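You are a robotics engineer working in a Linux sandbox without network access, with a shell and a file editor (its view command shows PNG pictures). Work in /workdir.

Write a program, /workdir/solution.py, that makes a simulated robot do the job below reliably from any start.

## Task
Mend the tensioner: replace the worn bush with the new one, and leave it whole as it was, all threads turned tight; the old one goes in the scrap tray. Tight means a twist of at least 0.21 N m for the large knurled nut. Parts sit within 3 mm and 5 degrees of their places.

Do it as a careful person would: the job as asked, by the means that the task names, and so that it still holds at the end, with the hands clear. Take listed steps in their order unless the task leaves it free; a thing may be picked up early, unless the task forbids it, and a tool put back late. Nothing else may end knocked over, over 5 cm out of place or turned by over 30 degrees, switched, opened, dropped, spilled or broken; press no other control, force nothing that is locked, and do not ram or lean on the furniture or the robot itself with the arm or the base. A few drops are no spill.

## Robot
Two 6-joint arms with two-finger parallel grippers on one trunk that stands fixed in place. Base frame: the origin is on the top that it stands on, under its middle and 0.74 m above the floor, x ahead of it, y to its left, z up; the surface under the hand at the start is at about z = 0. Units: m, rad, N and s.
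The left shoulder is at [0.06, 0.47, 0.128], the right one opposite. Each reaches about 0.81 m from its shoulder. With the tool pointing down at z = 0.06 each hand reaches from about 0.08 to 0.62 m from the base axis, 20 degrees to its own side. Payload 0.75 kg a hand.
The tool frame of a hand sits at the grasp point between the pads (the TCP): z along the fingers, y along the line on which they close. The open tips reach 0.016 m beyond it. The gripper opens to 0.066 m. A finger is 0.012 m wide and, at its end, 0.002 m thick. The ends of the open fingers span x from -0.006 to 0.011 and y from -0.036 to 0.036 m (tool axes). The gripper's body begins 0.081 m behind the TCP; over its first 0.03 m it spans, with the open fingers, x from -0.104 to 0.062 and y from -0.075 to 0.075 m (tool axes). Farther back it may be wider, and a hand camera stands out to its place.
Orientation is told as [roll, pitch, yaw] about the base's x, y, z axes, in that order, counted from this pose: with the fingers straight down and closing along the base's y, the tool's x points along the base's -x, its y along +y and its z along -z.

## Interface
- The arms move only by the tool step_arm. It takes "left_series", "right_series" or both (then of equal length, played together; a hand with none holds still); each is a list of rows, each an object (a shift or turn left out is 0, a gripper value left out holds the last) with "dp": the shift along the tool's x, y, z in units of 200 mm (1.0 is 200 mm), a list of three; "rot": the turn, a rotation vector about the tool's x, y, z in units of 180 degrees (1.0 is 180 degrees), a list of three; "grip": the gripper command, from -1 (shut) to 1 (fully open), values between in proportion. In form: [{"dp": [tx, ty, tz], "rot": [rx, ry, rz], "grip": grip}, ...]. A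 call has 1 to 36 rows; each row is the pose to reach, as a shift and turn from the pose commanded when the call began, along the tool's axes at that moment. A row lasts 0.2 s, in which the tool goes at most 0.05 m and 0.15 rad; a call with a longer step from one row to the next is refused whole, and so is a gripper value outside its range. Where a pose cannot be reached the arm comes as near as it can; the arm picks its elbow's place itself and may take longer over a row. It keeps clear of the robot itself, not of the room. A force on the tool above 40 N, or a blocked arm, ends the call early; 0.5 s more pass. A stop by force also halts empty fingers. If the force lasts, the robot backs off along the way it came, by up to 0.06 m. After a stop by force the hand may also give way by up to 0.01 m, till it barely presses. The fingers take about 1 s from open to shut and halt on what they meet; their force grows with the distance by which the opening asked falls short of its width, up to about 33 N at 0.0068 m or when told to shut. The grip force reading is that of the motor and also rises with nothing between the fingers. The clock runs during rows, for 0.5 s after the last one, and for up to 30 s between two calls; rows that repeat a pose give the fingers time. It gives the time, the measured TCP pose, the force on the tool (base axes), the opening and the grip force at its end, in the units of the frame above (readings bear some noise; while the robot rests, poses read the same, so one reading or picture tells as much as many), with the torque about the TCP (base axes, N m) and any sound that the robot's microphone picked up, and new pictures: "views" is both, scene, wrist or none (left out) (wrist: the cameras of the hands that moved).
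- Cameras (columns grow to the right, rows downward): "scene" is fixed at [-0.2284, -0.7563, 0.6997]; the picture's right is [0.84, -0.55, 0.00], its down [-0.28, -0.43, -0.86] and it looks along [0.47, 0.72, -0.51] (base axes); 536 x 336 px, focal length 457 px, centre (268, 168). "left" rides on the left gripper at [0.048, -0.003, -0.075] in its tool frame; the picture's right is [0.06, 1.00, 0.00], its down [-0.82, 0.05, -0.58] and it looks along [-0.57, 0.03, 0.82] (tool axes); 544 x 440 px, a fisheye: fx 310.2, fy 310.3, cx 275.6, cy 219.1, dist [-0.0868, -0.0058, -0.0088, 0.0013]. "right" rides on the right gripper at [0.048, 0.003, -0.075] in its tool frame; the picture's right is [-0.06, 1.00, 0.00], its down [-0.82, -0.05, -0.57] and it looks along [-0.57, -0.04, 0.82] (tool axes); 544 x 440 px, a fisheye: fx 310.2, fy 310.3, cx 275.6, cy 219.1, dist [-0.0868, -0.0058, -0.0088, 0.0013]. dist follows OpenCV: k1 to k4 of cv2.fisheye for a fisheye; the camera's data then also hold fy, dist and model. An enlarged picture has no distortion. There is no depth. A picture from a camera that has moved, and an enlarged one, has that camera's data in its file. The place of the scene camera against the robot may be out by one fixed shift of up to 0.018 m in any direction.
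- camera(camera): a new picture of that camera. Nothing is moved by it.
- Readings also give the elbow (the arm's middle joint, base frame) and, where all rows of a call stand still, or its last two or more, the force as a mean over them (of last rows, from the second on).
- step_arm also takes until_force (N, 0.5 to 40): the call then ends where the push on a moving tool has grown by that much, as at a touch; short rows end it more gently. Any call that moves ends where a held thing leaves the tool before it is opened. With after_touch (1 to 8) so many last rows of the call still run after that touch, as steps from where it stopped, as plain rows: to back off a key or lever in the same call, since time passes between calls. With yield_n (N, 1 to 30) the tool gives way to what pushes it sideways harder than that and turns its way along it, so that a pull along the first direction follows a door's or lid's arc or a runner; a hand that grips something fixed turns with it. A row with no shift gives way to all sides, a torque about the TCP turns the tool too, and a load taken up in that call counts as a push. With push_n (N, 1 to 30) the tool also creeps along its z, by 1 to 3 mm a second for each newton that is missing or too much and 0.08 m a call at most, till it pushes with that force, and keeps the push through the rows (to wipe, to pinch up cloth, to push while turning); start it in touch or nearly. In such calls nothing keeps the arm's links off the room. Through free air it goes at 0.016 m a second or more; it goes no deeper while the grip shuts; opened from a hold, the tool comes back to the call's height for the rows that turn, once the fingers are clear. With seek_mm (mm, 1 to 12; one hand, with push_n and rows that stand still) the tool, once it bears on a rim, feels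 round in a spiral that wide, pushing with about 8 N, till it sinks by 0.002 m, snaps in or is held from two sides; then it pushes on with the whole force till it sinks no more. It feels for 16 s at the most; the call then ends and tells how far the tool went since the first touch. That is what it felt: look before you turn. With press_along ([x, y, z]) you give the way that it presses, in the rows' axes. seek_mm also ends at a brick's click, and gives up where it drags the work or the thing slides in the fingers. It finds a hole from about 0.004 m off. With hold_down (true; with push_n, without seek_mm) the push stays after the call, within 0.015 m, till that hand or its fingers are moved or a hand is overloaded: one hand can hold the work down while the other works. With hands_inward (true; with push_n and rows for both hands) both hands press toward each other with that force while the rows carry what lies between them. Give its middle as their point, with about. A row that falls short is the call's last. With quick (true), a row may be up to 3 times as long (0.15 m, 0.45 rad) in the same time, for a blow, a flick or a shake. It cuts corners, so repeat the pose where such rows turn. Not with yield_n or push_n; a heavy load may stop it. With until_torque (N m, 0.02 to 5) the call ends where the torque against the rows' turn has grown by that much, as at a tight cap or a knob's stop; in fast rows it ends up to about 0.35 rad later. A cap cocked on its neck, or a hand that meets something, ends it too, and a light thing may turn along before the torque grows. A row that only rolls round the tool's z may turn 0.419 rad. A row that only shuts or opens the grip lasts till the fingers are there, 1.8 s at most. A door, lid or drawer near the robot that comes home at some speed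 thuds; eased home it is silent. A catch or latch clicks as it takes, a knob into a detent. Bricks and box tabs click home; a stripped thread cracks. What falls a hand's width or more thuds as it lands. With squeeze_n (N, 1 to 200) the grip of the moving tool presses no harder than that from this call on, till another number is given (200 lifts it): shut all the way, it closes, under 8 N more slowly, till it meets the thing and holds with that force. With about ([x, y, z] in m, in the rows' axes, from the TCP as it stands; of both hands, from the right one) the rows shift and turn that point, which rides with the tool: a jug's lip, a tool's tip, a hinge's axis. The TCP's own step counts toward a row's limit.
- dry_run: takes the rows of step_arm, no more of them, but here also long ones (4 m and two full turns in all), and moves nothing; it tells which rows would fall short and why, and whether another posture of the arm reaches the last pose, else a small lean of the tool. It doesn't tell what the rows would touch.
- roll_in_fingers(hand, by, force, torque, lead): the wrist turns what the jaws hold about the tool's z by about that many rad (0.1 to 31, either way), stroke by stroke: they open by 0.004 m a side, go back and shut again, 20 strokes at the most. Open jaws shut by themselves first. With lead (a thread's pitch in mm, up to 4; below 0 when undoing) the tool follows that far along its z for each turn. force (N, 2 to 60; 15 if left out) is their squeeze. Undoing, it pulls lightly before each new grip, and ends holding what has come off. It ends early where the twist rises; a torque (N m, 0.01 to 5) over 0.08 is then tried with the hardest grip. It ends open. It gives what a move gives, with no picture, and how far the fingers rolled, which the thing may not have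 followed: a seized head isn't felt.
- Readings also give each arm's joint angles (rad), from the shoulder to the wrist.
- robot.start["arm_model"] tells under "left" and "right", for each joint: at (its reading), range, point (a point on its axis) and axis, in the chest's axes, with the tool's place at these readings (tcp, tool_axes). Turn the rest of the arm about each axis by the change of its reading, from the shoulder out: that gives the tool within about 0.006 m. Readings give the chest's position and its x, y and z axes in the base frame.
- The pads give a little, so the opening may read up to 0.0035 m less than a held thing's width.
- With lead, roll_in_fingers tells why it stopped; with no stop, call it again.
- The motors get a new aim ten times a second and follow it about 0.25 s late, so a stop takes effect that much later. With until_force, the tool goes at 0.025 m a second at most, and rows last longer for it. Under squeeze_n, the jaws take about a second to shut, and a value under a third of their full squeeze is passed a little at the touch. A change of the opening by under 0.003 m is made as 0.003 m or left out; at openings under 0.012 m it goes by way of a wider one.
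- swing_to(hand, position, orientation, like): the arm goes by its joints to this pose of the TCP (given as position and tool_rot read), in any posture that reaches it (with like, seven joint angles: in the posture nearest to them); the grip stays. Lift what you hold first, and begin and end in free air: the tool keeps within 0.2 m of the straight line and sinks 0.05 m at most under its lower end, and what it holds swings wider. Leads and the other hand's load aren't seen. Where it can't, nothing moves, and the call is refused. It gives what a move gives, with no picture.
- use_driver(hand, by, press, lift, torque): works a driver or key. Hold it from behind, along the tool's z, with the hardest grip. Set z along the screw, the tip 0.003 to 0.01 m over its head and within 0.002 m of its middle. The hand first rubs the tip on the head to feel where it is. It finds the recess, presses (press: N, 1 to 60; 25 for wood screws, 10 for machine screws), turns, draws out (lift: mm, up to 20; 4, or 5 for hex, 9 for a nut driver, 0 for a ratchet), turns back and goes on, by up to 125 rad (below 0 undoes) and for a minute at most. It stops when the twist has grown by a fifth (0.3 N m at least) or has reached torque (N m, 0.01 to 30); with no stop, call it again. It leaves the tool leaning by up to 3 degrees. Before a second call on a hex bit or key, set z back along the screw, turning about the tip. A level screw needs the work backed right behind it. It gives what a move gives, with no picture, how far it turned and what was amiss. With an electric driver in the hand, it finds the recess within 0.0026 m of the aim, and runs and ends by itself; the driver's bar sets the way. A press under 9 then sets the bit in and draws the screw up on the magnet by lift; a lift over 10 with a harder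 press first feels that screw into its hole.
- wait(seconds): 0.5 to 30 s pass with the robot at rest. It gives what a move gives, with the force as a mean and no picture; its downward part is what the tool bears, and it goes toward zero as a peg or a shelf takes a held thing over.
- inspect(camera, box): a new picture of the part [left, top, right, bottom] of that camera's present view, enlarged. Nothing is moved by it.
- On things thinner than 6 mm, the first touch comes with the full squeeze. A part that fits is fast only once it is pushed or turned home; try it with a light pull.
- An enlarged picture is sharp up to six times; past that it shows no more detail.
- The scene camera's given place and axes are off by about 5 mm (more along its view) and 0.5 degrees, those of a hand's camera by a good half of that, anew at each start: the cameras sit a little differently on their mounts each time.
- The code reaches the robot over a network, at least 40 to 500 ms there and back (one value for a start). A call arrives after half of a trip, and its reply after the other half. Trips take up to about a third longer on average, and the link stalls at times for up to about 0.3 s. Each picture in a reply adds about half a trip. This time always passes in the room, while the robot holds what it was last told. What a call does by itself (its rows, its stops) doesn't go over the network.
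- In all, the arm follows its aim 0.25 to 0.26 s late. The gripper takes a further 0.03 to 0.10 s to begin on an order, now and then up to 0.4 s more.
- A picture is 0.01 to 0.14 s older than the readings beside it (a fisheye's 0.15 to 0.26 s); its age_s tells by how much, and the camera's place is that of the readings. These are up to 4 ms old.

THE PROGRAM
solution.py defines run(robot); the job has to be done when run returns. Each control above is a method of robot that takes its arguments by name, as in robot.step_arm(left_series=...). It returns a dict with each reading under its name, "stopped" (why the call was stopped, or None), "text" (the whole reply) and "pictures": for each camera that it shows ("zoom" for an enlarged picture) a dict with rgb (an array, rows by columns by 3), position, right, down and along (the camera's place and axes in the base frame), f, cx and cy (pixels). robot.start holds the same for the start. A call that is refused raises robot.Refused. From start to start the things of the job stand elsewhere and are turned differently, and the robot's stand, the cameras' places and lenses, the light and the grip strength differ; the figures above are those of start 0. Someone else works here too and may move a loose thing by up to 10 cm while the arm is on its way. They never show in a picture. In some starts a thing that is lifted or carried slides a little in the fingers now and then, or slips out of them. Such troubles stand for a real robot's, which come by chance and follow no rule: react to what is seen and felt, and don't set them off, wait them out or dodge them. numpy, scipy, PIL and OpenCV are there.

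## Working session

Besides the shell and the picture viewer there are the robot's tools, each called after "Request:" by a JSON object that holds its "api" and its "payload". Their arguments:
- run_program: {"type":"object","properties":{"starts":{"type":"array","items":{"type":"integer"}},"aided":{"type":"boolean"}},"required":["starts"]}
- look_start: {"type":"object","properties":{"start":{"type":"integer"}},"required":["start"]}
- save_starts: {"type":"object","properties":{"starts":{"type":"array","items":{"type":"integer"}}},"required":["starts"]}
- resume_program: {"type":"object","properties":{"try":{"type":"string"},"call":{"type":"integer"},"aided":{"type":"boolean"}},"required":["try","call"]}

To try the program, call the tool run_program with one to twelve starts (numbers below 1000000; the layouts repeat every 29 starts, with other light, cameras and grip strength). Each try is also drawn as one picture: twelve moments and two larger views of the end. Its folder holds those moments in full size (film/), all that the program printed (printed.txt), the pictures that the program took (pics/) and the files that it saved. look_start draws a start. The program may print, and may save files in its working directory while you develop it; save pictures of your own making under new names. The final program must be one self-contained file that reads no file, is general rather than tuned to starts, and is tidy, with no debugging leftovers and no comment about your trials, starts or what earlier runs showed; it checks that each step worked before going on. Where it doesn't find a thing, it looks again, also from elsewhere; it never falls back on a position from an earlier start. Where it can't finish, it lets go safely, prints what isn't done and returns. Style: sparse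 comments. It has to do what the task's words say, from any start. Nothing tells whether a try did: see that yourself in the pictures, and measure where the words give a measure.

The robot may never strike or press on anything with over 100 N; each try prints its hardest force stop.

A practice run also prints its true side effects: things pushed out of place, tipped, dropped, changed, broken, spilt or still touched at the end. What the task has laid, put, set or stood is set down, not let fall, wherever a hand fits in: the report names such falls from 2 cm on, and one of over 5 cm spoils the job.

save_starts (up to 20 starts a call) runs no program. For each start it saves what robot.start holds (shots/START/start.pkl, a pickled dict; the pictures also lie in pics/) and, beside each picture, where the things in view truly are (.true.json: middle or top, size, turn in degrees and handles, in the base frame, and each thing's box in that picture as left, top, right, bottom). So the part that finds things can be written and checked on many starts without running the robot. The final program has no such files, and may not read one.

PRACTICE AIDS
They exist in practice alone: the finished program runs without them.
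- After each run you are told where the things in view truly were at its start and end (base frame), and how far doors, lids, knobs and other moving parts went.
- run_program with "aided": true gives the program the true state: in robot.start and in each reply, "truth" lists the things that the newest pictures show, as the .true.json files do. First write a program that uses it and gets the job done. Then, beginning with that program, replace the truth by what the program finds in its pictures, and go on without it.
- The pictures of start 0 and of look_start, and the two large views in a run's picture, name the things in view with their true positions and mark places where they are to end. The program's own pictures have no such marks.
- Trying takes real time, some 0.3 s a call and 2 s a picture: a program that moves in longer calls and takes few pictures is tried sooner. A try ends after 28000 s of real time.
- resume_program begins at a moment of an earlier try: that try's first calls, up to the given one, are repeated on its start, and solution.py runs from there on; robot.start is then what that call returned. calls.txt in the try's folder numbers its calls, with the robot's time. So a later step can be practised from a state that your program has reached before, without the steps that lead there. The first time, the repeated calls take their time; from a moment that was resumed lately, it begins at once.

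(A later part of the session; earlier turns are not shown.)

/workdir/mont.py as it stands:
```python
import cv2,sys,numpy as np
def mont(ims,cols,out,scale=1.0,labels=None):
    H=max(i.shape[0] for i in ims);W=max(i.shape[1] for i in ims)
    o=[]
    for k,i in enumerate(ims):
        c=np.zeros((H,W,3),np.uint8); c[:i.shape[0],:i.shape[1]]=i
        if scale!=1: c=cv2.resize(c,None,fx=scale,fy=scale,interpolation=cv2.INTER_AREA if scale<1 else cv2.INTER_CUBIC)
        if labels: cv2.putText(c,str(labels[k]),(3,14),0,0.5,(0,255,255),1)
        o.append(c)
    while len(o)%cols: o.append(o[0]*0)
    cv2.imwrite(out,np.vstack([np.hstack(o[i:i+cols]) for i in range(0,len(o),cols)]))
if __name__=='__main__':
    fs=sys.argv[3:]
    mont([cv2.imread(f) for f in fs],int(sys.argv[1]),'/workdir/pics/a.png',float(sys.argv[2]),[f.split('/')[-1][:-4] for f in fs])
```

```bash
cd /workdir; cat src/d_hand.py src/e_arm.py
```

```text
# ---------------------------------------------------------------- the hand's own shape

def finger_corners(width):
    """Outer edge, tip and inner edge of the +y finger, in the tool frame."""
    return np.array([[11.9, 11.3, -4], [8.5, 0, 16], [-1.8, 0, 16], [-10.1, 0, -34]]) * MM + [0, width / 2, 0]


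def hand_cover(R, camera, width, balls=()):
    """Tells which sight lines (base axes) from the camera's place in the tool meet a finger or a held ball."""
    walls = []
    for side in (-1, 1):
        V = finger_corners(width) * [1, side, 1] - camera
        N = unit(np.cross(V[:-1], V[1:]))
        walls.append(N * np.sign(N @ V.mean(0))[:, None] @ R.T)

    def covers(D):
        D = unit(D)
        hidden = (D @ walls[0].T > -0.012).all(-1) | (D @ walls[1].T > -0.012).all(-1) | (D @ R[:, 2] < 0.4)
        for middle, radius in balls:
            hidden |= norm(np.cross(D, R @ (middle - camera))) < radius
        return hidden
    return covers


def camera_shift(view, R, p, width):
    """How far the hand's camera sits off its given place (tool axes), from the fingers' outline."""
    P, T = [], []
    for side in (-1, 1):
        c = finger_corners(width) * [1, side, 1]
        for a, b, t0, t1 in ((c[0], c[1], 0.1, 0.9), (c[1], c[2], 0.15, 0.85), (c[2], c[3], 0.04, 0.5)):
            P += [a + t * (b - a) for t in np.linspace(t0, t1, 12)]
            T += [(b - a) * side] * 12
    W = np.array(P) @ R.T + p
    d = unit(view.project(W + np.array(T) @ R.T * 1e-3) - view.project(W))
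    n = np.c_[d[:, 1], -d[:, 0]]
    grey, best = view.log.mean(2), np.zeros(3)
    for span, step, gap in ((12, 1, 3), (1.5, 0.25, 1.2), (0.5, 0.1, 1)):
        g = np.arange(-span, span + step / 2, step) * MM
        S = best + np.stack(np.meshgrid(g, g, g), -1).reshape(-1, 3)
        uv = view.project(W - (S @ R.T)[:, None])
        light = np.exp(grey) if step < 1 else grey
        contrast = view.sample(uv - gap * n, light) - view.sample(uv + gap * n, light)
        score = np.tanh(contrast / (60 if step < 1 else 0.6)).mean(1)
        best = S[np.argmax(score)]
    return best


def clearance(p, R, width, balls):
    """The least gap between the hand at this pose and these balls (x, y, z, radius)."""
    w = width / MM / 2
    x0, x1, y, z0, z1 = np.array([(-4, 11, w + 7, -2, 16), (-12, 19, w + 16, -28, -2), (-22, 28, w + 25, -75, -28),
                                  (-25, 30, 75, -108, -75), (36, 62, 12, -90, -65), (-104, 0, 22, -145, -105),
                                  (-35, 35, 35, -220, -108)]).T * MM
    C = ((balls[:, :3] - p) @ R)[:, None]
    return (norm(C - np.clip(C, np.c_[x0, -y, z0], np.c_[x1, y, z1])) - balls[:, 3:]).min()
# ---------------------------------------------------------------- arms

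JOINTS = [0, 1, 3, 4, 5, 6]
SLACK = np.array([3, 12, 6, 2, 2, 2]) * 1e-3
SAG = np.array([0, 12, 4, 0, 4, 0]) * 1e-3
STIFFNESS = np.array([80, 270, 230, 60, 90, 10])
OPEN = 0.066


class Arm:
    """One arm. Joint friction leaves each joint SLACK short of its aim; the moves make up for that.

    Places are as this arm reads them, site and yaw being the tensioner's. lean turns the hand's axes as
    read into the true ones.
    """

    def __init__(self, robot, side):
        self.robot, self.side, self.sign = robot, side, -1 if side == 'left' else 1
        start = robot.start
        model, chest = start['arm_model'][side], np.array(start['chest position'])
        self.q0 = np.array(model['at'])[JOINTS]
        self.points = np.array(model['point'])[JOINTS] + chest
        self.axes = unit(np.array(model['axis'])[JOINTS])
        self.p0, self.R0 = np.array(model['tcp']) + chest, ortho(np.array(model['tool_axes']).T)
        self.shoulder = self.points[1] * [1, 1, 0]
        self.lean, self.held, self.table, self.site, self.yaw = EYE, None, None, None, 0.0
        self.read(start)
        self.aim, self.trust = self.q.copy(), 0.0
        self.lens = View(start['pictures'][side])
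        self.mount = self.R.T @ self.lens.R
        self.camera = self.R.T @ (self.lens.p - self.p) + camera_shift(self.lens, self.R, self.p, self.width)

    def fk(self, q):
        R, t, axes, points = EYE, np.zeros(3), [], []
        for a, p, d in zip(self.axes, self.points, q - self.q0):
            axes.append(R @ a)
            points.append(R @ p + t)
            r = turn(a * d)
            R, t = R @ r, t + R @ (p - r @ p)
        p = R @ self.p0 + t
        return p, self.lean @ R @ self.R0, np.vstack([np.cross(axes, p - np.array(points)).T, np.array(axes).T])

    def ik(self, p, R, q):
        w = np.array([1, 1, 1, 0.2, 0.2, 0.2])
        for _ in range(40):
            p1, R1, J = self.fk(q)
            J = J * w[:, None]
            d = np.linalg.solve(J.T @ J + 1e-5 * np.eye(6), J.T @ (np.r_[p - p1, turn_of(R @ R1.T)] * w))
            q = q + d * 0.3 / max(0.3, abs(d).max())
            if abs(d).max() < 1e-5:
                break
        return q

    def facing(self, p):
        return bearing(p - self.shoulder)

    def distance(self, p):
        return norm((p - self.shoulder)[..., :2])

    def read(self, reply):
        r = {k[len(self.side) + 1:]: v for k, v in reply.items() if k.startswith(self.side + '_')}
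        q = np.array(r['joint angles'])[JOINTS]
        p, R, J = self.fk(q)
        R_read = self.lean @ Rotation.from_euler('xyz', r['tool_rot']).as_matrix() @ tool(0)
        w = 1 / np.array([0.3, 0.3, 0.3, 1, 1, 1])
        e = np.r_[(r['position'] - p) * w[:3], turn_of(R_read @ R.T), np.zeros(6)]
        self.q = q + np.linalg.lstsq(np.vstack([J * w[:, None], np.eye(6) / 0.6]), e, rcond=None)[0]
        self.p, self.R, self.J = self.fk(self.q)
        self.width, self.torque = r['gripper_width'], np.array(r['torque'])

    def play(self, rows, aim, **options):
        """Play rows that end at this joint aim; tells why the arm was stopped, if it was."""
        reply = self.robot.step_arm(**{self.side + '_series': rows}, **options)
        self.read(reply)
        if reply['stopped']:
            self.aim, self.trust = self.q + SAG, 0.0
        else:
            self.aim = aim if abs(aim - self.q).max() < 0.15 else self.ik(*self.fk(aim)[:2], self.q)
        return reply['stopped']

    def send(self, aims):
        for i in range(0, len(aims), 36):
            p0, R0, _ = self.fk(self.aim)
            rows = [{'dp': (R0.T @ self.lean @ (p - p0) / 0.2).tolist(), 'rot': (turn_of(R0.T @ R) / np.pi).tolist()}
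                    for p, R, _ in map(self.fk, aims[i:i + 36])]
            stopped = self.play(rows, aims[i:i + 36][-1])
            if stopped:
                return stopped

    def follow(self, path):
        """Go through these joint readings in free air, and learn from what is missed at the end."""
        aims, q, lead = [], self.q, np.clip(self.aim - self.q, -SLACK, SLACK)
        load, way = self.aim - self.q - lead, np.zeros(6)
        for i, q1 in enumerate(path, 1):
            moves = abs(q1 - q) > 2e-4 / len(path)
            way = np.where(moves, np.sign(q1 - q), way)
            lead, q = np.where(moves, way * SLACK, lead), q1
            aims.append(q + lead + load * (1 - i / len(path)))
        stopped = self.send(aims + aims[-1:])
        if not stopped:
            self.aim = self.aim - (q - self.q) * (1 - self.trust) * (way != 0)
            self.trust = 0.5
        return stopped

    def move(self, p, R, step=0.03):
        w = turn_of(R @ self.R.T)
        n = int(max(1, np.ceil(norm(p - self.p) / step), np.ceil(norm(w) / 0.1)))
        path = [self.q]
        for t in np.arange(1, n + 1) / n:
            path.append(self.ik(self.p + (p - self.p) * t, turn(w * t) @ self.R, path[-1]))
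        return self.follow(path[1:])

    def goto(self, p, R=None, tries=1, step=0.03):
        R = self.R if R is None else R
        for _ in range(tries):
            if self.move(p, R, step):
                return False
            if norm((self.p - p) * [1, 1, 0.6]) < 0.8 * MM and norm(turn_of(R @ self.R.T)) < 0.012:
                break
        return norm(self.p - p) < 6 * MM

    def posture(self, p, R):
        """Joint readings for this pose, with the elbow up and the wrist not flipped."""
        facing, heading, tilt = self.facing(p), bearing(R[:, 1]) - np.pi / 2, np.arccos(np.clip(-R[2, 2], -1, 1))
        return self.ik(p, R, np.array([self.sign * facing, 0.2, 1.7, 0, 1.2 - 1.4 * tilt,
                                       self.sign * wrap(facing - heading)]))

    def bend(self, p, R):
        """Go to this pose by the joints."""
        q = self.posture(p, R)
        ends = [self.fk(self.q + (q - self.q) * t) for t in np.linspace(0, 1, 9)]
        n = 8 * max(max(norm(a[0] - b[0]) / 0.035, norm(turn_of(a[1] @ b[1].T)) / 0.12) for a, b in zip(ends, ends[1:]))
        return not self.follow(np.linspace(self.q, q, int(n) + 2)[1:]) and norm(self.p - p) < 0.012

    def roll(self, angle, step=0.4, **options):
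        """Turn about the tool's z; more than zero is clockwise as seen from behind the hand."""
        n = int(np.ceil(abs(angle) / step))
        rows = [{'rot': [0, 0, angle * min(i, n) / n / np.pi]} for i in range(1, n + 2)]
        return self.play(rows, self.aim + np.eye(6)[5] * angle * self.sign, **options)

    def grip(self, width, squeeze=200):
        self.play([{'grip': float(np.clip(2 * width / OPEN - 1, -1, 1))}], self.aim, squeeze_n=squeeze)

    def stroke(self, line, R, step, force=0.0, twist=0.0):
        """One step up or down the line with this force. The wrist stays slack, so the work can guide the hand."""
        d = self.ik(self.p + UP * step, self.R, self.q) - self.q
        q = self.ik(np.r_[line[:2], self.p[2]], R, self.q)
        q[3:5] = self.q[3:5]
        aim = q + d + np.sign(d) * [0, 1, 1, 0, 1, 0] * SLACK
        aim += np.r_[self.J[2, :3] * force / STIFFNESS[:3], 0, 0, twist]
        n = int(abs(aim - self.aim).max() / 0.1) + 2
        return self.send(list(np.linspace(self.aim, aim, n + 1)[1:]))

    def drive(self, z, most, step=3 * MM):
        """Go straight up or down to z, pushing harder while blocked, up to most. Tells whether it got there."""
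        line, R, force, way = self.p, self.R, 0.0, np.sign(z - self.p[2])
        for _ in range(60):
            left = (z - self.p[2]) * way
            if left < MM:
                return True
            if self.stroke(line, R, way * min(step, left), way * force):
                return False
            gain = left - (z - self.p[2]) * way
            if gain < 0.5 * min(step, left):
                if force >= most:
                    return False
                force = min(force + max(2.0, most / 8), most)
            elif gain > 1.5 * step:
                force = max(force - 3, 0.0)
        return False

    def press(self, force):
        self.send([self.aim + self.J[:3].T @ force / STIFFNESS * t for t in (0.3, 0.6, 1, 1)])

    def relax(self):
        self.send([(self.aim + self.q) / 2, self.q, self.q])

    def look(self, at=None, radius=0.0, past_load=True):
        """A picture from this hand, enlarged round the place at if one is given."""
        self.lens.R, self.lens.p = self.R @ self.mount, self.p + self.R @ self.camera
        if at is None:
            picture = self.robot.camera(camera=self.side)['pictures'][self.side]
        else:
            half = np.clip(radius * self.lens.scale(at), 46, 200)
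            u, v = np.clip(self.lens.project(at), half, self.lens.size - half)
            box = [int(x) for x in (u - half, v - half, u + half, v + half)]
            picture = self.robot.inspect(camera=self.side, box=box)['pictures']['zoom']
        load = self.held.balls() if self.held and past_load else ()
        view = View(picture, self.lens.p, self.lean, hand_cover(self.R, self.camera, self.width, load))
        self.table = view.balance(self.table)
        return view
```

```bash
cd /workdir; cat src/f_bench.py
```

```text
# ---------------------------------------------------------------- finding and carrying

FLOOR = grid(0.45, 5 * MM) + [0.15, 0, 0]
MAST = np.array([(-0.3 * max(z - 0.06, 0), 0, z, np.interp(z, (0.04, 0.11, 0.14), (0.047, 0.036, 0.022)))
                 for z in np.arange(0.01, 0.45, 0.015)])
LOOKOUTS = [(0.2, 0.09, 0.0), (0.32, 0.05, 0.0), (0.12, 0.2, 0.7), (0.25, 0.26, 0.0), (0.15, 0.03, -0.6)]
TRAY = (0.065, 0.055)
UPRIGHT_REACH, TILTED_REACH = 0.54, 0.62
CLEAR = 0.105


class Part:
    """place: its foot while it is on the table. axes and foot: its pose in the hand while it is held."""

    def __init__(self, name, colour, shape, seat, bite, offset=2 * MM):
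        self.name, self.colour, self.shape, self.seat = name, colour, shape, seat
        self.radius, _, self.height = shape.pieces[0, :3]
        self.grip_height, self.offset, self.tilt = self.height - bite, offset, 0.0
        self.place = self.axes = self.foot = None

    def balls(self):
        return [(self.foot + self.axes[:, 2] * (foot + top) / 2, np.hypot(r, (top - foot) / 2) + MM)
                for r, foot, top in self.shape.pieces[:, :3]]

    def grasp(self, foot, R):
        """The TCP's place for gripping the part that stands at foot."""
        return foot + UP * self.grip_height - R @ [self.offset, 0, 16 * MM]

    def carried(self, foot, R):
        """The hand's pose, near the axes R, that holds the part upright at foot."""
        R = upright(R @ self.axes[:, 2]) @ R
        return foot - R @ self.foot, R


class Bench:
    def __init__(self, robot):
        self.left, self.right = self.arms = Arm(robot, 'left'), Arm(robot, 'right')
        self.nut = Part('nut', 'black', Shape(NUT), 70 * MM, 12.5 * MM, 0.5 * MM)
        self.collar = Part('collar', 'steel', Shape(COLLAR), 60 * MM, 8 * MM)
        self.worn = Part('worn bush', 'brown', Shape(FLANGE, BARREL), 26 * MM, 7.5 * MM)
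        self.new = Part('new bush', 'brass', Shape(FLANGE, BARREL), 26 * MM, 7 * MM)
        self.parts = [self.nut, self.collar, self.worn, self.new]
        self.stack = [self.worn, self.collar, self.nut]
        self.tray = None
        self.bare = False

    def other(self, arm):
        return self.right if arm is self.left else self.left

    def rise(self, arm, z):
        if arm.p[2] < z - 0.01:
            arm.goto(np.r_[arm.p[:2], z])

    def rest(self, arm):
        home = arm.shoulder + flat(arm.sign * 0.6) * 0.27 + UP * 0.3
        if norm(arm.p - home) > 0.02:
            self.rise(arm, 0.13)
            arm.bend(home, tool(arm.sign * 0.6))

    def travel(self, arm, p, R, alone=True):
        """Go above everything on the table to this pose, with the other arm out of the way."""
        if alone:
            self.rest(self.other(arm))
        self.rise(arm, 0.145 if arm.held in (self.worn, self.new) else 0.125)
        if not arm.bend(p, R):
            self.expect(arm, arm.goto(p, R), 'the %s arm did not get where it was sent' % arm.side)

    def expect(self, arm, fine, complaint):
        if arm.held and arm.width < 0.018:
            raise Dropped(arm)
        if not fine:
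            raise Failed(complaint)

    def obstacles(self, arm, but=None):
        balls = [MAST] + [[*(part.place + UP * z), 0.018] for part in self.parts for z in (0, part.height - 0.012)
                          if part is not but and part.place is not None]
        if but is not None:
            balls += [[*(arm.site + UP * z), r] for z, r in ((0.037, 0.031), (0.06, 0.018), (0.076, 0.018))]
        if self.tray:
            middle, yaw = self.tray
            G = grid(1, 0.125)
            rim = G[abs(G).max(1) == 1] * [*TRAY, 0] @ turn(UP * yaw).T
            balls += [[*(middle + p)[:2], arm.site[2] + 0.022, 0.008] for p in rim]
        return np.vstack(balls)

    def stance(self, arm, part, foot):
        """The hand's axes for gripping the part at foot, turned so as to keep clear of what stands around."""
        balls = self.obstacles(arm, part if norm((foot - arm.site)[:2]) > 0.02 else None)

        def merit(swing):
            R = tool(arm.facing(foot) + swing, part.tilt)
            return min(clearance(part.grasp(foot, R), R, 0.05, balls), 0.025) - 0.002 * abs(swing)
        widest = 0.6 if part.tilt > 0.05 else 2.6
        return tool(arm.facing(foot) + max(np.arange(-widest, widest + 0.1, 0.2), key=merit), part.tilt)

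    def tilt_for(self, arm, *places):
        return float(np.clip((max(map(arm.distance, places)) - UPRIGHT_REACH) / 0.2, 0, 0.5))

    def sight_tensioner(self, arm, view=None, least=0.33):
        """Measure the tensioner anew, and with it how the hand leans. Tells whether it was seen."""
        view = view or arm.look()
        R, p, score = fit_tensioner(view, len(self.stack), turn(UP * arm.yaw), arm.site)
        if score < least:
            return False
        fix = upright(R[:, 2])
        arm.site, arm.yaw = arm.p + fix @ (p - arm.p), bearing(fix @ R[:, 0])
        arm.lean, arm.R = fix @ arm.lean, fix @ arm.R
        view.p, view.R = arm.p + fix @ (view.p - arm.p), fix @ view.R
        return True

    def find_tensioner(self, arm, view):
        guesses = [(place * [1, 1, 0], yaw) for score, place, yaw
                   in view.search('green', np.array(PLATE[:2]) * MM, np.array([0.15, 0, 0.012]), 0.4, 4 * MM) if score > 0.45]
        known = [(a.site, a.yaw) for a in (arm, self.other(arm)) if a.site is not None]
        for arm.site, arm.yaw in known[:1] or guesses:
            if self.sight_tensioner(arm, view, 0.42):
                return
        arm.site, arm.yaw = known[0] if known else (None, 0.0)

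    def survey(self, parts, tray=False):
        """Look over the table from one place after another till these things and the tensioner are found."""
        for part in parts:
            part.place = None
        self.tray = None if tray else self.tray
        for x, y, swing in LOOKOUTS:
            for arm in self.arms:
                spot = np.array([x, y if arm is self.left else -y - 0.12, 0.3])
                self.travel(arm, spot, tool(arm.sign * (np.pi / 2 - swing)))
                view = arm.look()
                self.find_tensioner(arm, view)
                if arm.site is None:
                    continue
                floor = np.array([0.15, 0, arm.site[2]])
                self.bare |= view.plan('table', FLOOR + UP * floor[2]) > 0
                for part in parts:
                    score, top, _ = view.search(part.colour, (part.radius,), floor + UP * (part.height - 3 * MM), 0.42)[0]
                    if score > 0.5 and part.place is None:
                        part.place = np.r_[top[:2], floor[2]]
                if tray:
                    self.sight_tray(view, floor, 0.42, 0.55 if self.tray is None else 0.7)
                if all(part.place is not None for part in parts) and self.tray and self.right.site is not None:
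                    return
        missing = [part.name for part in parts if part.place is None] + ['tray'] * (not self.tray)
        raise Failed('not found: ' + (', '.join(missing) if self.right.site is not None else 'tensioner'))

    def sight_tray(self, view, near, span, least):
        score, place, yaw = view.search('red', TRAY, near + UP * 0.022, span, 4 * MM)[0]
        if score > least:
            self.tray = place - UP * 0.022, yaw
        return score > least

    def sight(self, arm, part, span=0.0):
        """Measure the part where it stands on the table, searching so far round its last place."""
        top = part.place + UP * part.height
        view = arm.look() if span else arm.look(top, 0.035)
        guesses = [p for score, p, _ in view.search(part.colour, (part.radius,), top, span) if score > 0.4] if span else [top]
        for guess in guesses:
            _, p, score = fit_part(view, part.shape, EYE, np.r_[guess[:2], part.place[2]], [0.01, 0.01, 0.004, 0.02, 0.02, 0.01])
            if score > 0.3:
                part.place = p
                return True
        return False

    def sight_held(self, arm):
        """Measure how the held part sits in the fingers."""
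        self.expect(arm, True, '')
        part = arm.held
        R, p = arm.R @ part.axes, arm.p + arm.R @ part.foot
        view = arm.look(p + R[:, 2] * part.height * 0.7, 0.03, past_load=False)
        R, p, score = fit_part(view, part.shape, R, p, [0.003, 0.001, 0.0015, 0.01, 0.04, 0.01])
        if score > 0.3:
            part.axes, part.foot = arm.R.T @ R, arm.R.T @ (p - arm.p)

    def close_on(self, arm, part, foot):
        """Shut the fingers; tells whether they hold the part."""
        arm.grip(0)
        if not -3.5 * MM < arm.width - 2 * part.radius < 0.5 * MM:
            return False
        arm.held, part.place = part, None
        part.axes = arm.R.T @ turn(UP * (bearing(arm.R[:, 1]) - np.pi / 2))
        part.foot = arm.R.T @ (foot - arm.p) * [1, 0, 1]
        return True

    def let_go(self, arm):
        arm.relax()
        arm.held = None
        arm.grip(0.048)

    def pick(self, arm, part, tilt=0.0):
        """Take the part from the table; tells whether the hand has it. If not, its place is found anew."""
        part.place, part.tilt = np.r_[part.place[:2], arm.site[2]], tilt
        planned, R = part.place, self.stance(arm, part, part.place)
        arm.grip(0.054)
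        self.travel(arm, part.grasp(np.r_[planned[:2], 0], R) + UP * (0.125 - part.grip_height), R)
        for span, gap in ((0.14, 0.05), (0.02, 0.017), (0, 0)):
            if not self.sight(arm, part, span) and not (span == 0.02 and self.sight(arm, part)):
                self.survey([part])
                return False
            if norm((part.place - planned)[:2]) > 0.03:
                return False
            if not arm.goto(part.grasp(part.place, R) + UP * gap, R, tries=1 if gap > 0.02 else 2, step=0.02):
                return False
        foot = part.place
        if not self.close_on(arm, part, foot):
            arm.grip(0.054)
            return False
        arm.goto(arm.p + UP * 0.02, step=0.01)
        self.sight_held(arm)
        return True

    def free_spot(self, near, reaches, apart=0.1):
        """The bare place closest to near that these arms reach and that leaves room for a hand."""
        room = cv2.distanceTransform(self.bare.astype('u1'), cv2.DIST_L2, 3).ravel() * 5 * MM
        gaps = [room - 0.04, norm(FLOOR) - 0.125, norm((FLOOR - self.left.site)[:, :2]) - apart]
        gaps += [norm((FLOOR - part.place)[:, :2]) - 0.07 for part in self.parts if part.place is not None]
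        gaps += [reach - arm.distance(FLOOR) for arm, reach in reaches] + [self.left.distance(FLOOR) - 0.22]
        gap = np.min(gaps, 0)
        if gap.max() < -0.01:
            raise Failed('no free place on the table')
        return FLOOR[np.argmax(20 * np.minimum(gap, 0) + 2 * np.minimum(gap, 0.015) - norm(FLOOR - near))]

    def set_down(self, arm, spot, R):
        """Lower the held part till it stands on what lies at spot, and leave it there."""
        part = arm.held
        self.expect(arm, arm.goto(*part.carried(spot + UP * 0.012, R), step=0.02), 'no way down for the ' + part.name)
        self.expect(arm, not arm.drive(arm.p[2] - 0.032, 2, 4 * MM), 'nothing to stand the %s on' % part.name)
        part.place = arm.p + arm.R @ part.foot
        self.let_go(arm)
        arm.goto(arm.p + UP * 0.045, step=0.02)

    def park(self, arm, near, reaches, apart=0.1):
        """Stand the held part on a free place of the table."""
        part = arm.held
        for _ in range(4):
            spot = self.free_spot(near, reaches, apart) + UP * arm.site[2]
            R = self.stance(arm, part, spot)
            self.travel(arm, *part.carried(spot + UP * CLEAR, R))
            taken = (arm.look().plan('table', FLOOR + UP * spot[2]) < 0) & (norm(FLOOR - spot) < 0.035).reshape(self.bare.shape)
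            if taken.sum() < 8:
                self.sight_held(arm)
                self.set_down(arm, spot, R)
                self.sight(arm, part, 0.03)
                return
            self.bare &= ~taken
        raise Failed('no free place for the ' + part.name)
```

```bash
cd /workdir; cat src/g_job.py; cat devrun.py; cat mk.sh; cat exp1.py; cat dev.py
```

```text
# ---------------------------------------------------------------- the job

PITCH, STUD_TOP, THREAD_TOP = 1.5 * MM, 87 * MM, 78 * MM
HOLD_TILT = np.radians(72)
HOLD_WAY = [(0.08, 0.08), (0.06, 0.04), (0.035, 0.008), (0.03, 0), (0, 0)]


class Job(Bench):
    def look_round(self):
        for arm in self.arms:
            facing = arm.facing(arm.p)
            arm.goto(arm.shoulder + flat(facing) * 0.33 + UP * 0.32, tool(facing))
        self.survey([self.new], tray=True)

    def approach(self, R, heights, alone=True):
        """Come down over the spindle through these heights of the TCP, measuring at each."""
        arm = self.left
        self.travel(arm, arm.site + UP * heights[0], R, alone)
        seen = self.sight_tensioner(arm)
        for z in heights[1:]:
            self.expect(arm, seen and arm.goto(arm.site + UP * z, R), 'lost the way to the tensioner')
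            seen = self.sight_tensioner(arm)

    def grip_on_spindle(self, part, R, lift=0.0):
        arm = self.left
        for dz in (0, 1.5 * MM, -1.5 * MM):
            foot = arm.site + UP * (part.seat + lift)
            if arm.goto(part.grasp(foot, R) + UP * dz, R, tries=3, step=0.015) and self.close_on(arm, part, foot):
                return
            arm.grip(0.046)
            arm.goto(arm.site + UP * 0.11, R, step=0.015)
            self.sight_tensioner(arm)
        raise Failed('no grip on the ' + part.name)

    def foot_height(self):
        arm = self.left
        return (arm.p + arm.R @ arm.held.foot - arm.site)[2]

    def slide_to(self, height, most, step=4 * MM):
        """Slide the held part along the spindle till its foot is at this height."""
        arm = self.left
        arrived = arm.drive(arm.p[2] + height - self.foot_height(), most, step)
        self.expect(arm, True, '')
        return arrived

    def lift_off(self):
        part = self.left.held
        if not self.slide_to(STUD_TOP + 7 * MM, 14, 6 * MM):
            raise Failed('the %s sticks on the spindle' % part.name)
        self.stack.remove(part)
        self.left.relax()
        self.left.goto(self.left.p + UP * 0.012)
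        self.sight_held(self.left)

    def put_aside(self):
        arm = self.left
        self.park(arm, arm.site + unit(arm.shoulder - arm.site) * 0.13, [(arm, UPRIGHT_REACH)])

    def sweep(self):
        """The lowest and highest heading between which the left hand can turn on the nut, clear of the mast."""
        arm = self.left
        headings = arm.facing(arm.site) + np.linspace(-2.7, 2.7, 55)
        free = [clearance(arm.site + UP * 0.088, tool(h), 0.046, MAST) > 0.014 for h in headings]
        runs = np.split(headings, np.flatnonzero(np.diff(free)) + 1)[0 if free[0] else 1::2]
        return max(runs, key=len)[[0, -1]]

    def take_off_nut(self):
        arm, (low, high), turns = self.left, self.sweep(), 0.0
        arm.grip(0.046)
        self.approach(tool(low), (0.15, 0.112))
        while turns < 14:
            self.grip_on_spindle(self.nut, tool(low), min(turns * PITCH, THREAD_TOP - self.nut.seat))
            arm.roll(low - high)
            turns += (high - low) / (2 * np.pi)
            if turns > 4.5 and self.slide_to(self.foot_height() + 9 * MM, 6):
                self.lift_off()
                return self.put_aside()
            self.let_go(arm)
            arm.roll(high - low)
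        raise Failed('the nut does not come off')

    def take_off_collar(self):
        arm = self.left
        R = self.stance(arm, self.collar, arm.site + UP * self.collar.seat)
        self.approach(R, (0.14, 0.1))
        self.grip_on_spindle(self.collar, R)
        self.lift_off()
        self.put_aside()

    def holding(self, heading, back=0.0, up=0.0):
        """The right hand's pose on the pulley's rim, or so far back and up from it."""
        R = tool(heading, HOLD_TILT)
        return self.right.site + UP * (0.0425 + up) + flat(heading) * (0.003 - back) - R @ [0.0033, 0, 0.016], R

    def lane(self):
        """The heading in which the right hand can best lie beside the pulley, and the gap it then keeps."""
        arm = self.right
        balls, facing = self.obstacles(arm), arm.facing(arm.site)
        gaps = {swing: min(clearance(*self.holding(facing + swing, *at), OPEN, balls) for at in HOLD_WAY)
                for swing in np.linspace(-0.7, 0.7, 15)}
        swing = max(gaps, key=lambda s: min(gaps[s], 0.025) - 0.01 * abs(s))
        return facing + swing, gaps[swing]

    def hold_pulley(self):
        arm = self.right
        facing = arm.facing(arm.site)
        for _ in range(2):
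            self.travel(arm, arm.site - flat(facing) * 0.16 + UP * 0.22, tool(facing))
            arm.grip(OPEN)
            view = arm.look()
            self.sight_tensioner(arm, view, 0.42)
            self.sight_tray(view, self.tray[0], 0.13, 0.6)
            score, top, _ = view.search('brass', (self.new.radius,), self.new.place + UP * 0.03, 0.13)[0]
            if score > 0.5:
                self.new.place = top - UP * 0.03
            heading, gap = self.lane()
            if gap > 0.015 or (self.new.place - arm.site) @ flat(facing) > 0:
                break
            self.fetch(self.new)
            self.put_aside()
        self.expect(arm, gap > 0, 'no room beside the pulley')
        self.travel(arm, *self.holding(facing, 0.09, 0.11))
        for back, up in HOLD_WAY:
            arrived = arm.goto(*self.holding(heading, back, up), tries=2, step=0.02 if up else 0.01)
            self.expect(arm, arrived and (not up or self.sight_tensioner(arm, least=0.3)), 'lost the way to the pulley')
        arm.grip(0)
        self.expect(arm, arm.width > 0.053, 'no grip on the pulley')
        arm.press(-15 * UP)
        return heading

    def leave_pulley(self, heading):
        arm = self.right
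        arm.relax()
        arm.grip(OPEN)
        for back, up in HOLD_WAY[-3::-1]:
            arm.goto(*self.holding(heading, back, up + 0.005), step=0.015)
        arm.goto(*self.holding(arm.facing(arm.site), 0.1, 0.13))
        self.rest(arm)

    def beside(self, heading):
        """The left hand's axes over the spindle while the right hand lies in this heading."""
        arm, holder = self.left, self.right
        hand = [(-0.082, 0, -0.125), (-0.06, 0, -0.125), (0, -0.05, -0.09), (0, 0, -0.09), (0, 0.05, -0.09)]
        balls = np.vstack([MAST, np.c_[holder.p + hand @ holder.R.T, np.full(len(hand), 0.03)]])
        headings = [h for h in heading + np.linspace(-0.9, 0.9, 19) if abs(wrap(h - arm.facing(arm.site))) < 2.65]
        return tool(max(headings, key=lambda h: min(clearance(arm.site + UP * z, tool(h + twist), 0.046, balls)
                                                    for z in (0.067, 0.11) for twist in (-0.25, 0.25))))

    def work(self, height, force=6.0):
        """Work the tight bush up or down to this height, twisting it to and fro."""
        arm = self.left
        line, R, way = arm.p, arm.R, np.sign(height - self.foot_height())
        for i in range(45):
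            left = (height - self.foot_height()) * way
            if left < MM:
                break
            arm.stroke(line, R, way * 2 * MM, way * force, 0.25 * (-1) ** i)
            self.expect(arm, True, '')
            gain = left - (height - self.foot_height()) * way
            force = np.clip(force + (2 if gain < 1.5 * MM else -4 if gain > 5 * MM else 0), 0, 22)
        arm.stroke(line, R, 0.0)
        return left < MM

    def take_out_bush(self):
        arm = self.left
        heading = self.hold_pulley()
        R = self.beside(heading)
        self.approach(R, (0.15, 0.11, 0.085), alone=False)
        self.grip_on_spindle(self.worn, R)
        if not self.work(54 * MM):
            raise Failed('the worn bush does not come out')
        self.lift_off()
        self.travel(arm, arm.p + unit(arm.shoulder - arm.site) * 0.12, arm.R, alone=False)
        self.leave_pulley(heading)

    def fetch(self, part, arm=None, to=None):
        """Get the part into the hand (the left one, held upright), by way of the table where it stands too far."""
        arm = arm or self.left
        for _ in range(8):
            near = arm.distance(part.place) < (UPRIGHT_REACH + 0.008 if to is None else TILTED_REACH)
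            if near:
                if self.pick(arm, part, 0.0 if to is None else self.tilt_for(arm, part.place, to)):
                    return
                continue
            carrier = arm if arm.distance(part.place) < TILTED_REACH else self.other(arm)
            if self.pick(carrier, part, max(self.tilt_for(carrier, part.place), 0.0 if carrier is arm else 0.2)):
                reaches = [(arm, UPRIGHT_REACH - 0.02), (carrier, UPRIGHT_REACH + 0.2 * part.tilt)]
                self.park(carrier, arm.site + unit(arm.shoulder - arm.site) * 0.13, reaches, 0.08)
        raise Failed('could not pick up the ' + part.name)

    def scrap_bush(self):
        arm, part = self.right, self.worn
        self.park(self.left, arm.shoulder, [(self.left, UPRIGHT_REACH), (arm, TILTED_REACH - 0.03)], 0.08)
        self.fetch(part, arm, self.tray[0])
        for gap in (CLEAR, 0.06):
            spot = np.r_[self.tray[0][:2], arm.site[2] + 4 * MM]
            R = tool(arm.facing(spot), part.tilt)
            self.travel(arm, *part.carried(spot + UP * CLEAR, R))
            self.expect(arm, self.sight_tray(arm.look(), spot, 0.14, 0.45), 'lost sight of the tray')
        self.sight_held(arm)
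        self.set_down(arm, np.r_[self.tray[0][:2], spot[2]], R)
        self.rest(arm)

    def thread_on(self, part, R, entry):
        """Lower the held part over the edge of the spindle at the height entry."""
        arm = self.left
        for dx, dy in ((0, 0), (1.5, 0), (-1.5, 0), (0, 1.5), (0, -1.5), (3, 0), (-3, 0)):
            self.sight_held(arm)
            self.sight_tensioner(arm)
            foot = arm.site + UP * (entry + 3 * MM) + R @ [dx * MM, dy * MM, 0]
            self.expect(arm, arm.goto(*part.carried(foot, R), tries=4, step=0.01), 'no way down for the ' + part.name)
            if self.slide_to(entry - 7 * MM, 4, 3 * MM) or self.foot_height() < entry - 4.5 * MM:
                return
            self.slide_to(entry + 4 * MM, 8)
        raise Failed('the %s does not go on' % part.name)

    def bring_over(self, part, R):
        arm = self.left
        self.travel(arm, *part.carried(arm.site + UP * (CLEAR + 0.005), R))
        self.sight_held(arm)
        self.expect(arm, self.sight_tensioner(arm), 'lost sight of the tensioner')
        arm.goto(*part.carried(arm.site + UP * (STUD_TOP + 7 * MM), R), tries=2)

    def withdraw(self, part):
        arm = self.left
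        self.let_go(arm)
        self.stack.append(part)
        arm.goto(arm.site + UP * 0.125, step=0.015)

    def fit_bush(self):
        arm, part = self.left, self.new
        self.fetch(part)
        R = self.stance(arm, part, arm.site + UP * part.seat)
        self.bring_over(part, R)
        self.sight_tensioner(arm)
        arm.goto(*part.carried(arm.site + UP * 0.067, R), tries=2, step=0.01)
        self.thread_on(part, R, 60 * MM)
        self.slide_to(part.seat - 4 * MM, 30, 3 * MM)
        self.withdraw(part)

    def fit_collar(self):
        arm, part = self.left, self.collar
        self.fetch(part)
        R = self.stance(arm, part, arm.site + UP * part.seat)
        self.bring_over(part, R)
        self.thread_on(part, R, STUD_TOP)
        self.slide_to(part.seat - 6 * MM, 6)
        self.withdraw(part)

    def start_nut(self):
        arm, part = self.left, self.nut
        self.fetch(part)
        R = tool(self.sweep()[1])
        self.bring_over(part, R)
        self.thread_on(part, R, STUD_TOP)
        self.slide_to(THREAD_TOP - 5 * MM, 4)
import pickle,time
np.set_printoptions(precision=2,suppress=True,linewidth=200)
def dbg(*a): print(*a,file=open('dbg.txt','a'))
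class Rec:
    def __init__(s,robot,base=None):
        s.r=robot; s.start=dict(base or {},**robot.start); s.Refused=robot.Refused
        if base: s.start['pictures']=base['pictures']
        s.log=[('start',{},s.start)]; s.last=dict(s.start); s.n=0; s.states={}; s.job=None; s.views=[]; s.base=base or s.start
    def __getattr__(s,n):
        if n.startswith('__'): raise AttributeError(n)
        def f(**k):
            r=getattr(s.r,n)(**k); s.log.append((n,k,{a:b for a,b in r.items() if a!='pictures'})); s.last.update(r); s.n+=1
            if n in('camera','inspect'): s.pic=list(r['pictures'].values())[0]
            if r.get('stopped'): dbg('STOP',s.n,r['stopped'])
            return r
        return f
    def save(s):
        dbg('SAVE',s.n)
        pickle.dump(s.log,open('log.pkl','wb')); pickle.dump(s.views,open('views.pkl','wb')); pickle.dump(s.states,open('states.pkl','wb')); pickle.dump(s.base,open('base.pkl','wb'))
_look=Arm.look
def look(A,*a,**k):
    v=_look(A,*a,**k); rb=A.robot
    rb.views.append(dict(n=rb.n,side=A.side,pic=rb.pic,lean=A.lean,R=A.R,p=A.p,q=A.q,camera=A.camera,width=A.width,truth=rb.last.get('truth'),held=getattr(A.held,'name',None),t=rb.last.get('time_s')))
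    return v
Arm.look=look
def tr(rb,*names): return [(t['name'][-6:],t['centre'],t['yaw'],t['tilt']) for t in rb.last.get('truth',[]) if 'centre' in t and any(n in t['name'] for n in names)]
def st(A):
    r=A.robot.last
    return '%s #%d t%.0f p%s w%.1f F%s T%s'%(A.side[0],A.robot.n,r['time_s'],np.round(A.p*1e3,1),A.width*1e3,np.array(r[A.side+'_wrist_force']),A.torque)
def trace(cls,name,after):
    f=getattr(cls,name)
    def g(s,*a,**k):
        r=f(s,*a,**k); after(s,r,*a,**k); return r
    setattr(cls,name,g)
def deg(R): return np.degrees(turn_of(R))
_ft,_fp=fit_tensioner,fit_part
def fit_tensioner(v,n,R0,p0):
    R,p,s=_ft(v,n,R0,p0); dbg('   T',n,'%.2f'%s,'d',(p+R[:,2]*.06-p0-UP*.06)*1e3,deg(R@R0.T)); RB.views[-1].setdefault('fits',[]).append((tensioner(n).__dict__,R,p,s,v.p,v.R)); return R,p,s
def fit_part(v,sh,R0,p0,sp):
    R,p,s=_fp(v,sh,R0,p0,sp); dbg('   P v%d %.2f'%(len(RB.views)-1,s),'d',R0.T@(p-p0)*1e3,deg(R0.T@R)); RB.views[-1].setdefault('fits',[]).append((sh.__dict__,R,p,s,v.p,v.R)); return R,p,s
trace(Arm,'goto',lambda A,r,p,*a,**k: (r and norm(A.p-p)<2e-3) or dbg(' goto',r,(A.p-p)*1e3,st(A)))
trace(Arm,'stroke',lambda A,r,line,R,step,force=0,twist=0: dbg('    s%.0f f%.0f'%(step*1e3,force),(A.p-line)*1e3,'foot%.1f'%((A.p+A.R@A.held.foot-A.site)[2]*1e3) if A.held else '',np.array(A.robot.last[A.side+'_wrist_force']),A.torque[2]))
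trace(Arm,'roll',lambda A,r,a,*b,**k: dbg(' roll%.2f'%a,r,st(A),'lag%.0f'%((A.aim-A.q)[5]*1e3)))
trace(Bench,'close_on',lambda J,r,A,part,foot: dbg(' close',part.name,r,st(A)))
trace(Bench,'sight_held',lambda J,r,A: dbg('  held',A.held.foot*1e3,deg(A.held.axes@np.diag([-1.,1,-1])),tr(A.robot,A.held.name)))
trace(Bench,'set_down',lambda J,r,A,spot,R: dbg(' set',spot,st(A)))
trace(Bench,'survey',lambda J,r,*a,**k: dbg(' survey',[A.site for A in J.arms],[deg(A.lean) for A in J.arms],J.new.place,J.tray))
trace(Job,'lane',lambda J,r: dbg(' lane',r))
def dump(J):
    name=lambda x: J.parts.index(x) if x is not None else None
    return pickle.dumps(dict(arms=[{k:v for k,v in A.__dict__.items() if k in('aim','trust','lean','table','site','yaw')}|{'held':name(A.held)} for A in J.arms],
      parts=[{k:v for k,v in P.__dict__.items() if k in('place','axes','foot','tilt')} for P in J.parts],stack=[name(p) for p in J.stack],
      rest={k:v for k,v in J.__dict__.items() if k in('tray','bare')}))
def begin(robot,run=None,n=None):
    global RB
    if not run: RB=Rec(robot); return Job(RB)
    base=pickle.load(open('/workdir/runs/%s/base.pkl'%run,'rb')); RB=Rec(robot,base); now=RB.start; RB.start=base; J=Job(RB)
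    S=pickle.loads(pickle.load(open('/workdir/runs/%s/states.pkl'%run,'rb'))[n])
    for A,d in zip(J.arms,S['arms']): A.__dict__.update(d); A.held=None if d['held'] is None else J.parts[d['held']]; A.read(now)
    for P,d in zip(J.parts,S['parts']): P.__dict__.update(d)
    J.stack=[J.parts[i] for i in S['stack']]; J.__dict__.update(S['rest'])
    return J
def steps(J,*names):
    for n in names:
        RB.states[RB.n]=dump(J); dbg('=====',n,'call',RB.n,'t',RB.last['time_s']); getattr(J,n)()
    RB.states[RB.n]=dump(J); dbg('===== end call',RB.n,'t',RB.last['time_s'])
#!/bin/bash
cat src/*.py devrun.py ${1:-exp1.py} > solution.py
import traceback
def run(robot):
  J=begin(robot)
  try: steps(J,'look_round','take_off_nut','take_off_collar','take_out_bush','scrap_bush','fit_bush','fit_collar','start_nut')
  except Exception as e: dbg(traceback.format_exc()); print(repr(e))
  finally: RB.save()
import pickle,glob,sys,time
for _f in sorted(glob.glob('/workdir/src/*.py')): exec(compile(open(_f).read(),_f,'exec'))
from mont import mont
np.set_printoptions(precision=2,suppress=True,linewidth=200)
def bgr(v,gain=1.5): return np.clip(v.rgb[...,::-1]*gain,0,255).astype('u1').copy()
def dots(im,uv,col=(0,255,0),r=10):
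    for u in np.reshape(uv,(-1,2)): cv2.circle(im,tuple(np.round(np.clip(u,-1e4,1e4)*16).astype(int)),r,col,-1,cv2.LINE_AA,4)
    return im
def draw(v,shape,R,p,im=None,col=(0,255,0)): return dots(bgr(v) if im is None else im,v.outline(shape,R,p)[2],col)
def view_of(d,lean=None):
    R=d['R'] if lean is None else lean@d['lean'].T@d['R']; lean=d['lean'] if lean is None else lean
    return View(d['pic'],d['p']+R@d['camera'],lean,hand_cover(R,d['camera'],d['width']))
def views(run):
    V=pickle.load(open(glob.glob(f'/workdir/runs/{run}*/views.pkl')[0],'rb'))
    for d in V: d['T']={t['name']:t for t in (d['truth'] or []) if 'centre' in t}
    return V
def runs(prefix): return sorted(f.split('/')[-1] for f in glob.glob(f'/workdir/runs/{prefix}*'))
def show(ims,cols,scale=1.0,labels=None): mont(ims,cols,'/workdir/pics/a.png',scale,labels)
def overlay(d,size=None,gain=1.6):
    v=view_of(d); im=bgr(v,gain)
    for sh,R,p,s,vp,vR in d.get('fits',[]):
        S=Shape(); S.__dict__.update(sh); v.p,v.R=vp,vR; draw(v,S,R,p,im)
    return cv2.resize(im,(size,size*im.shape[0]//im.shape[1]),interpolation=cv2.INTER_AREA) if size else im
```

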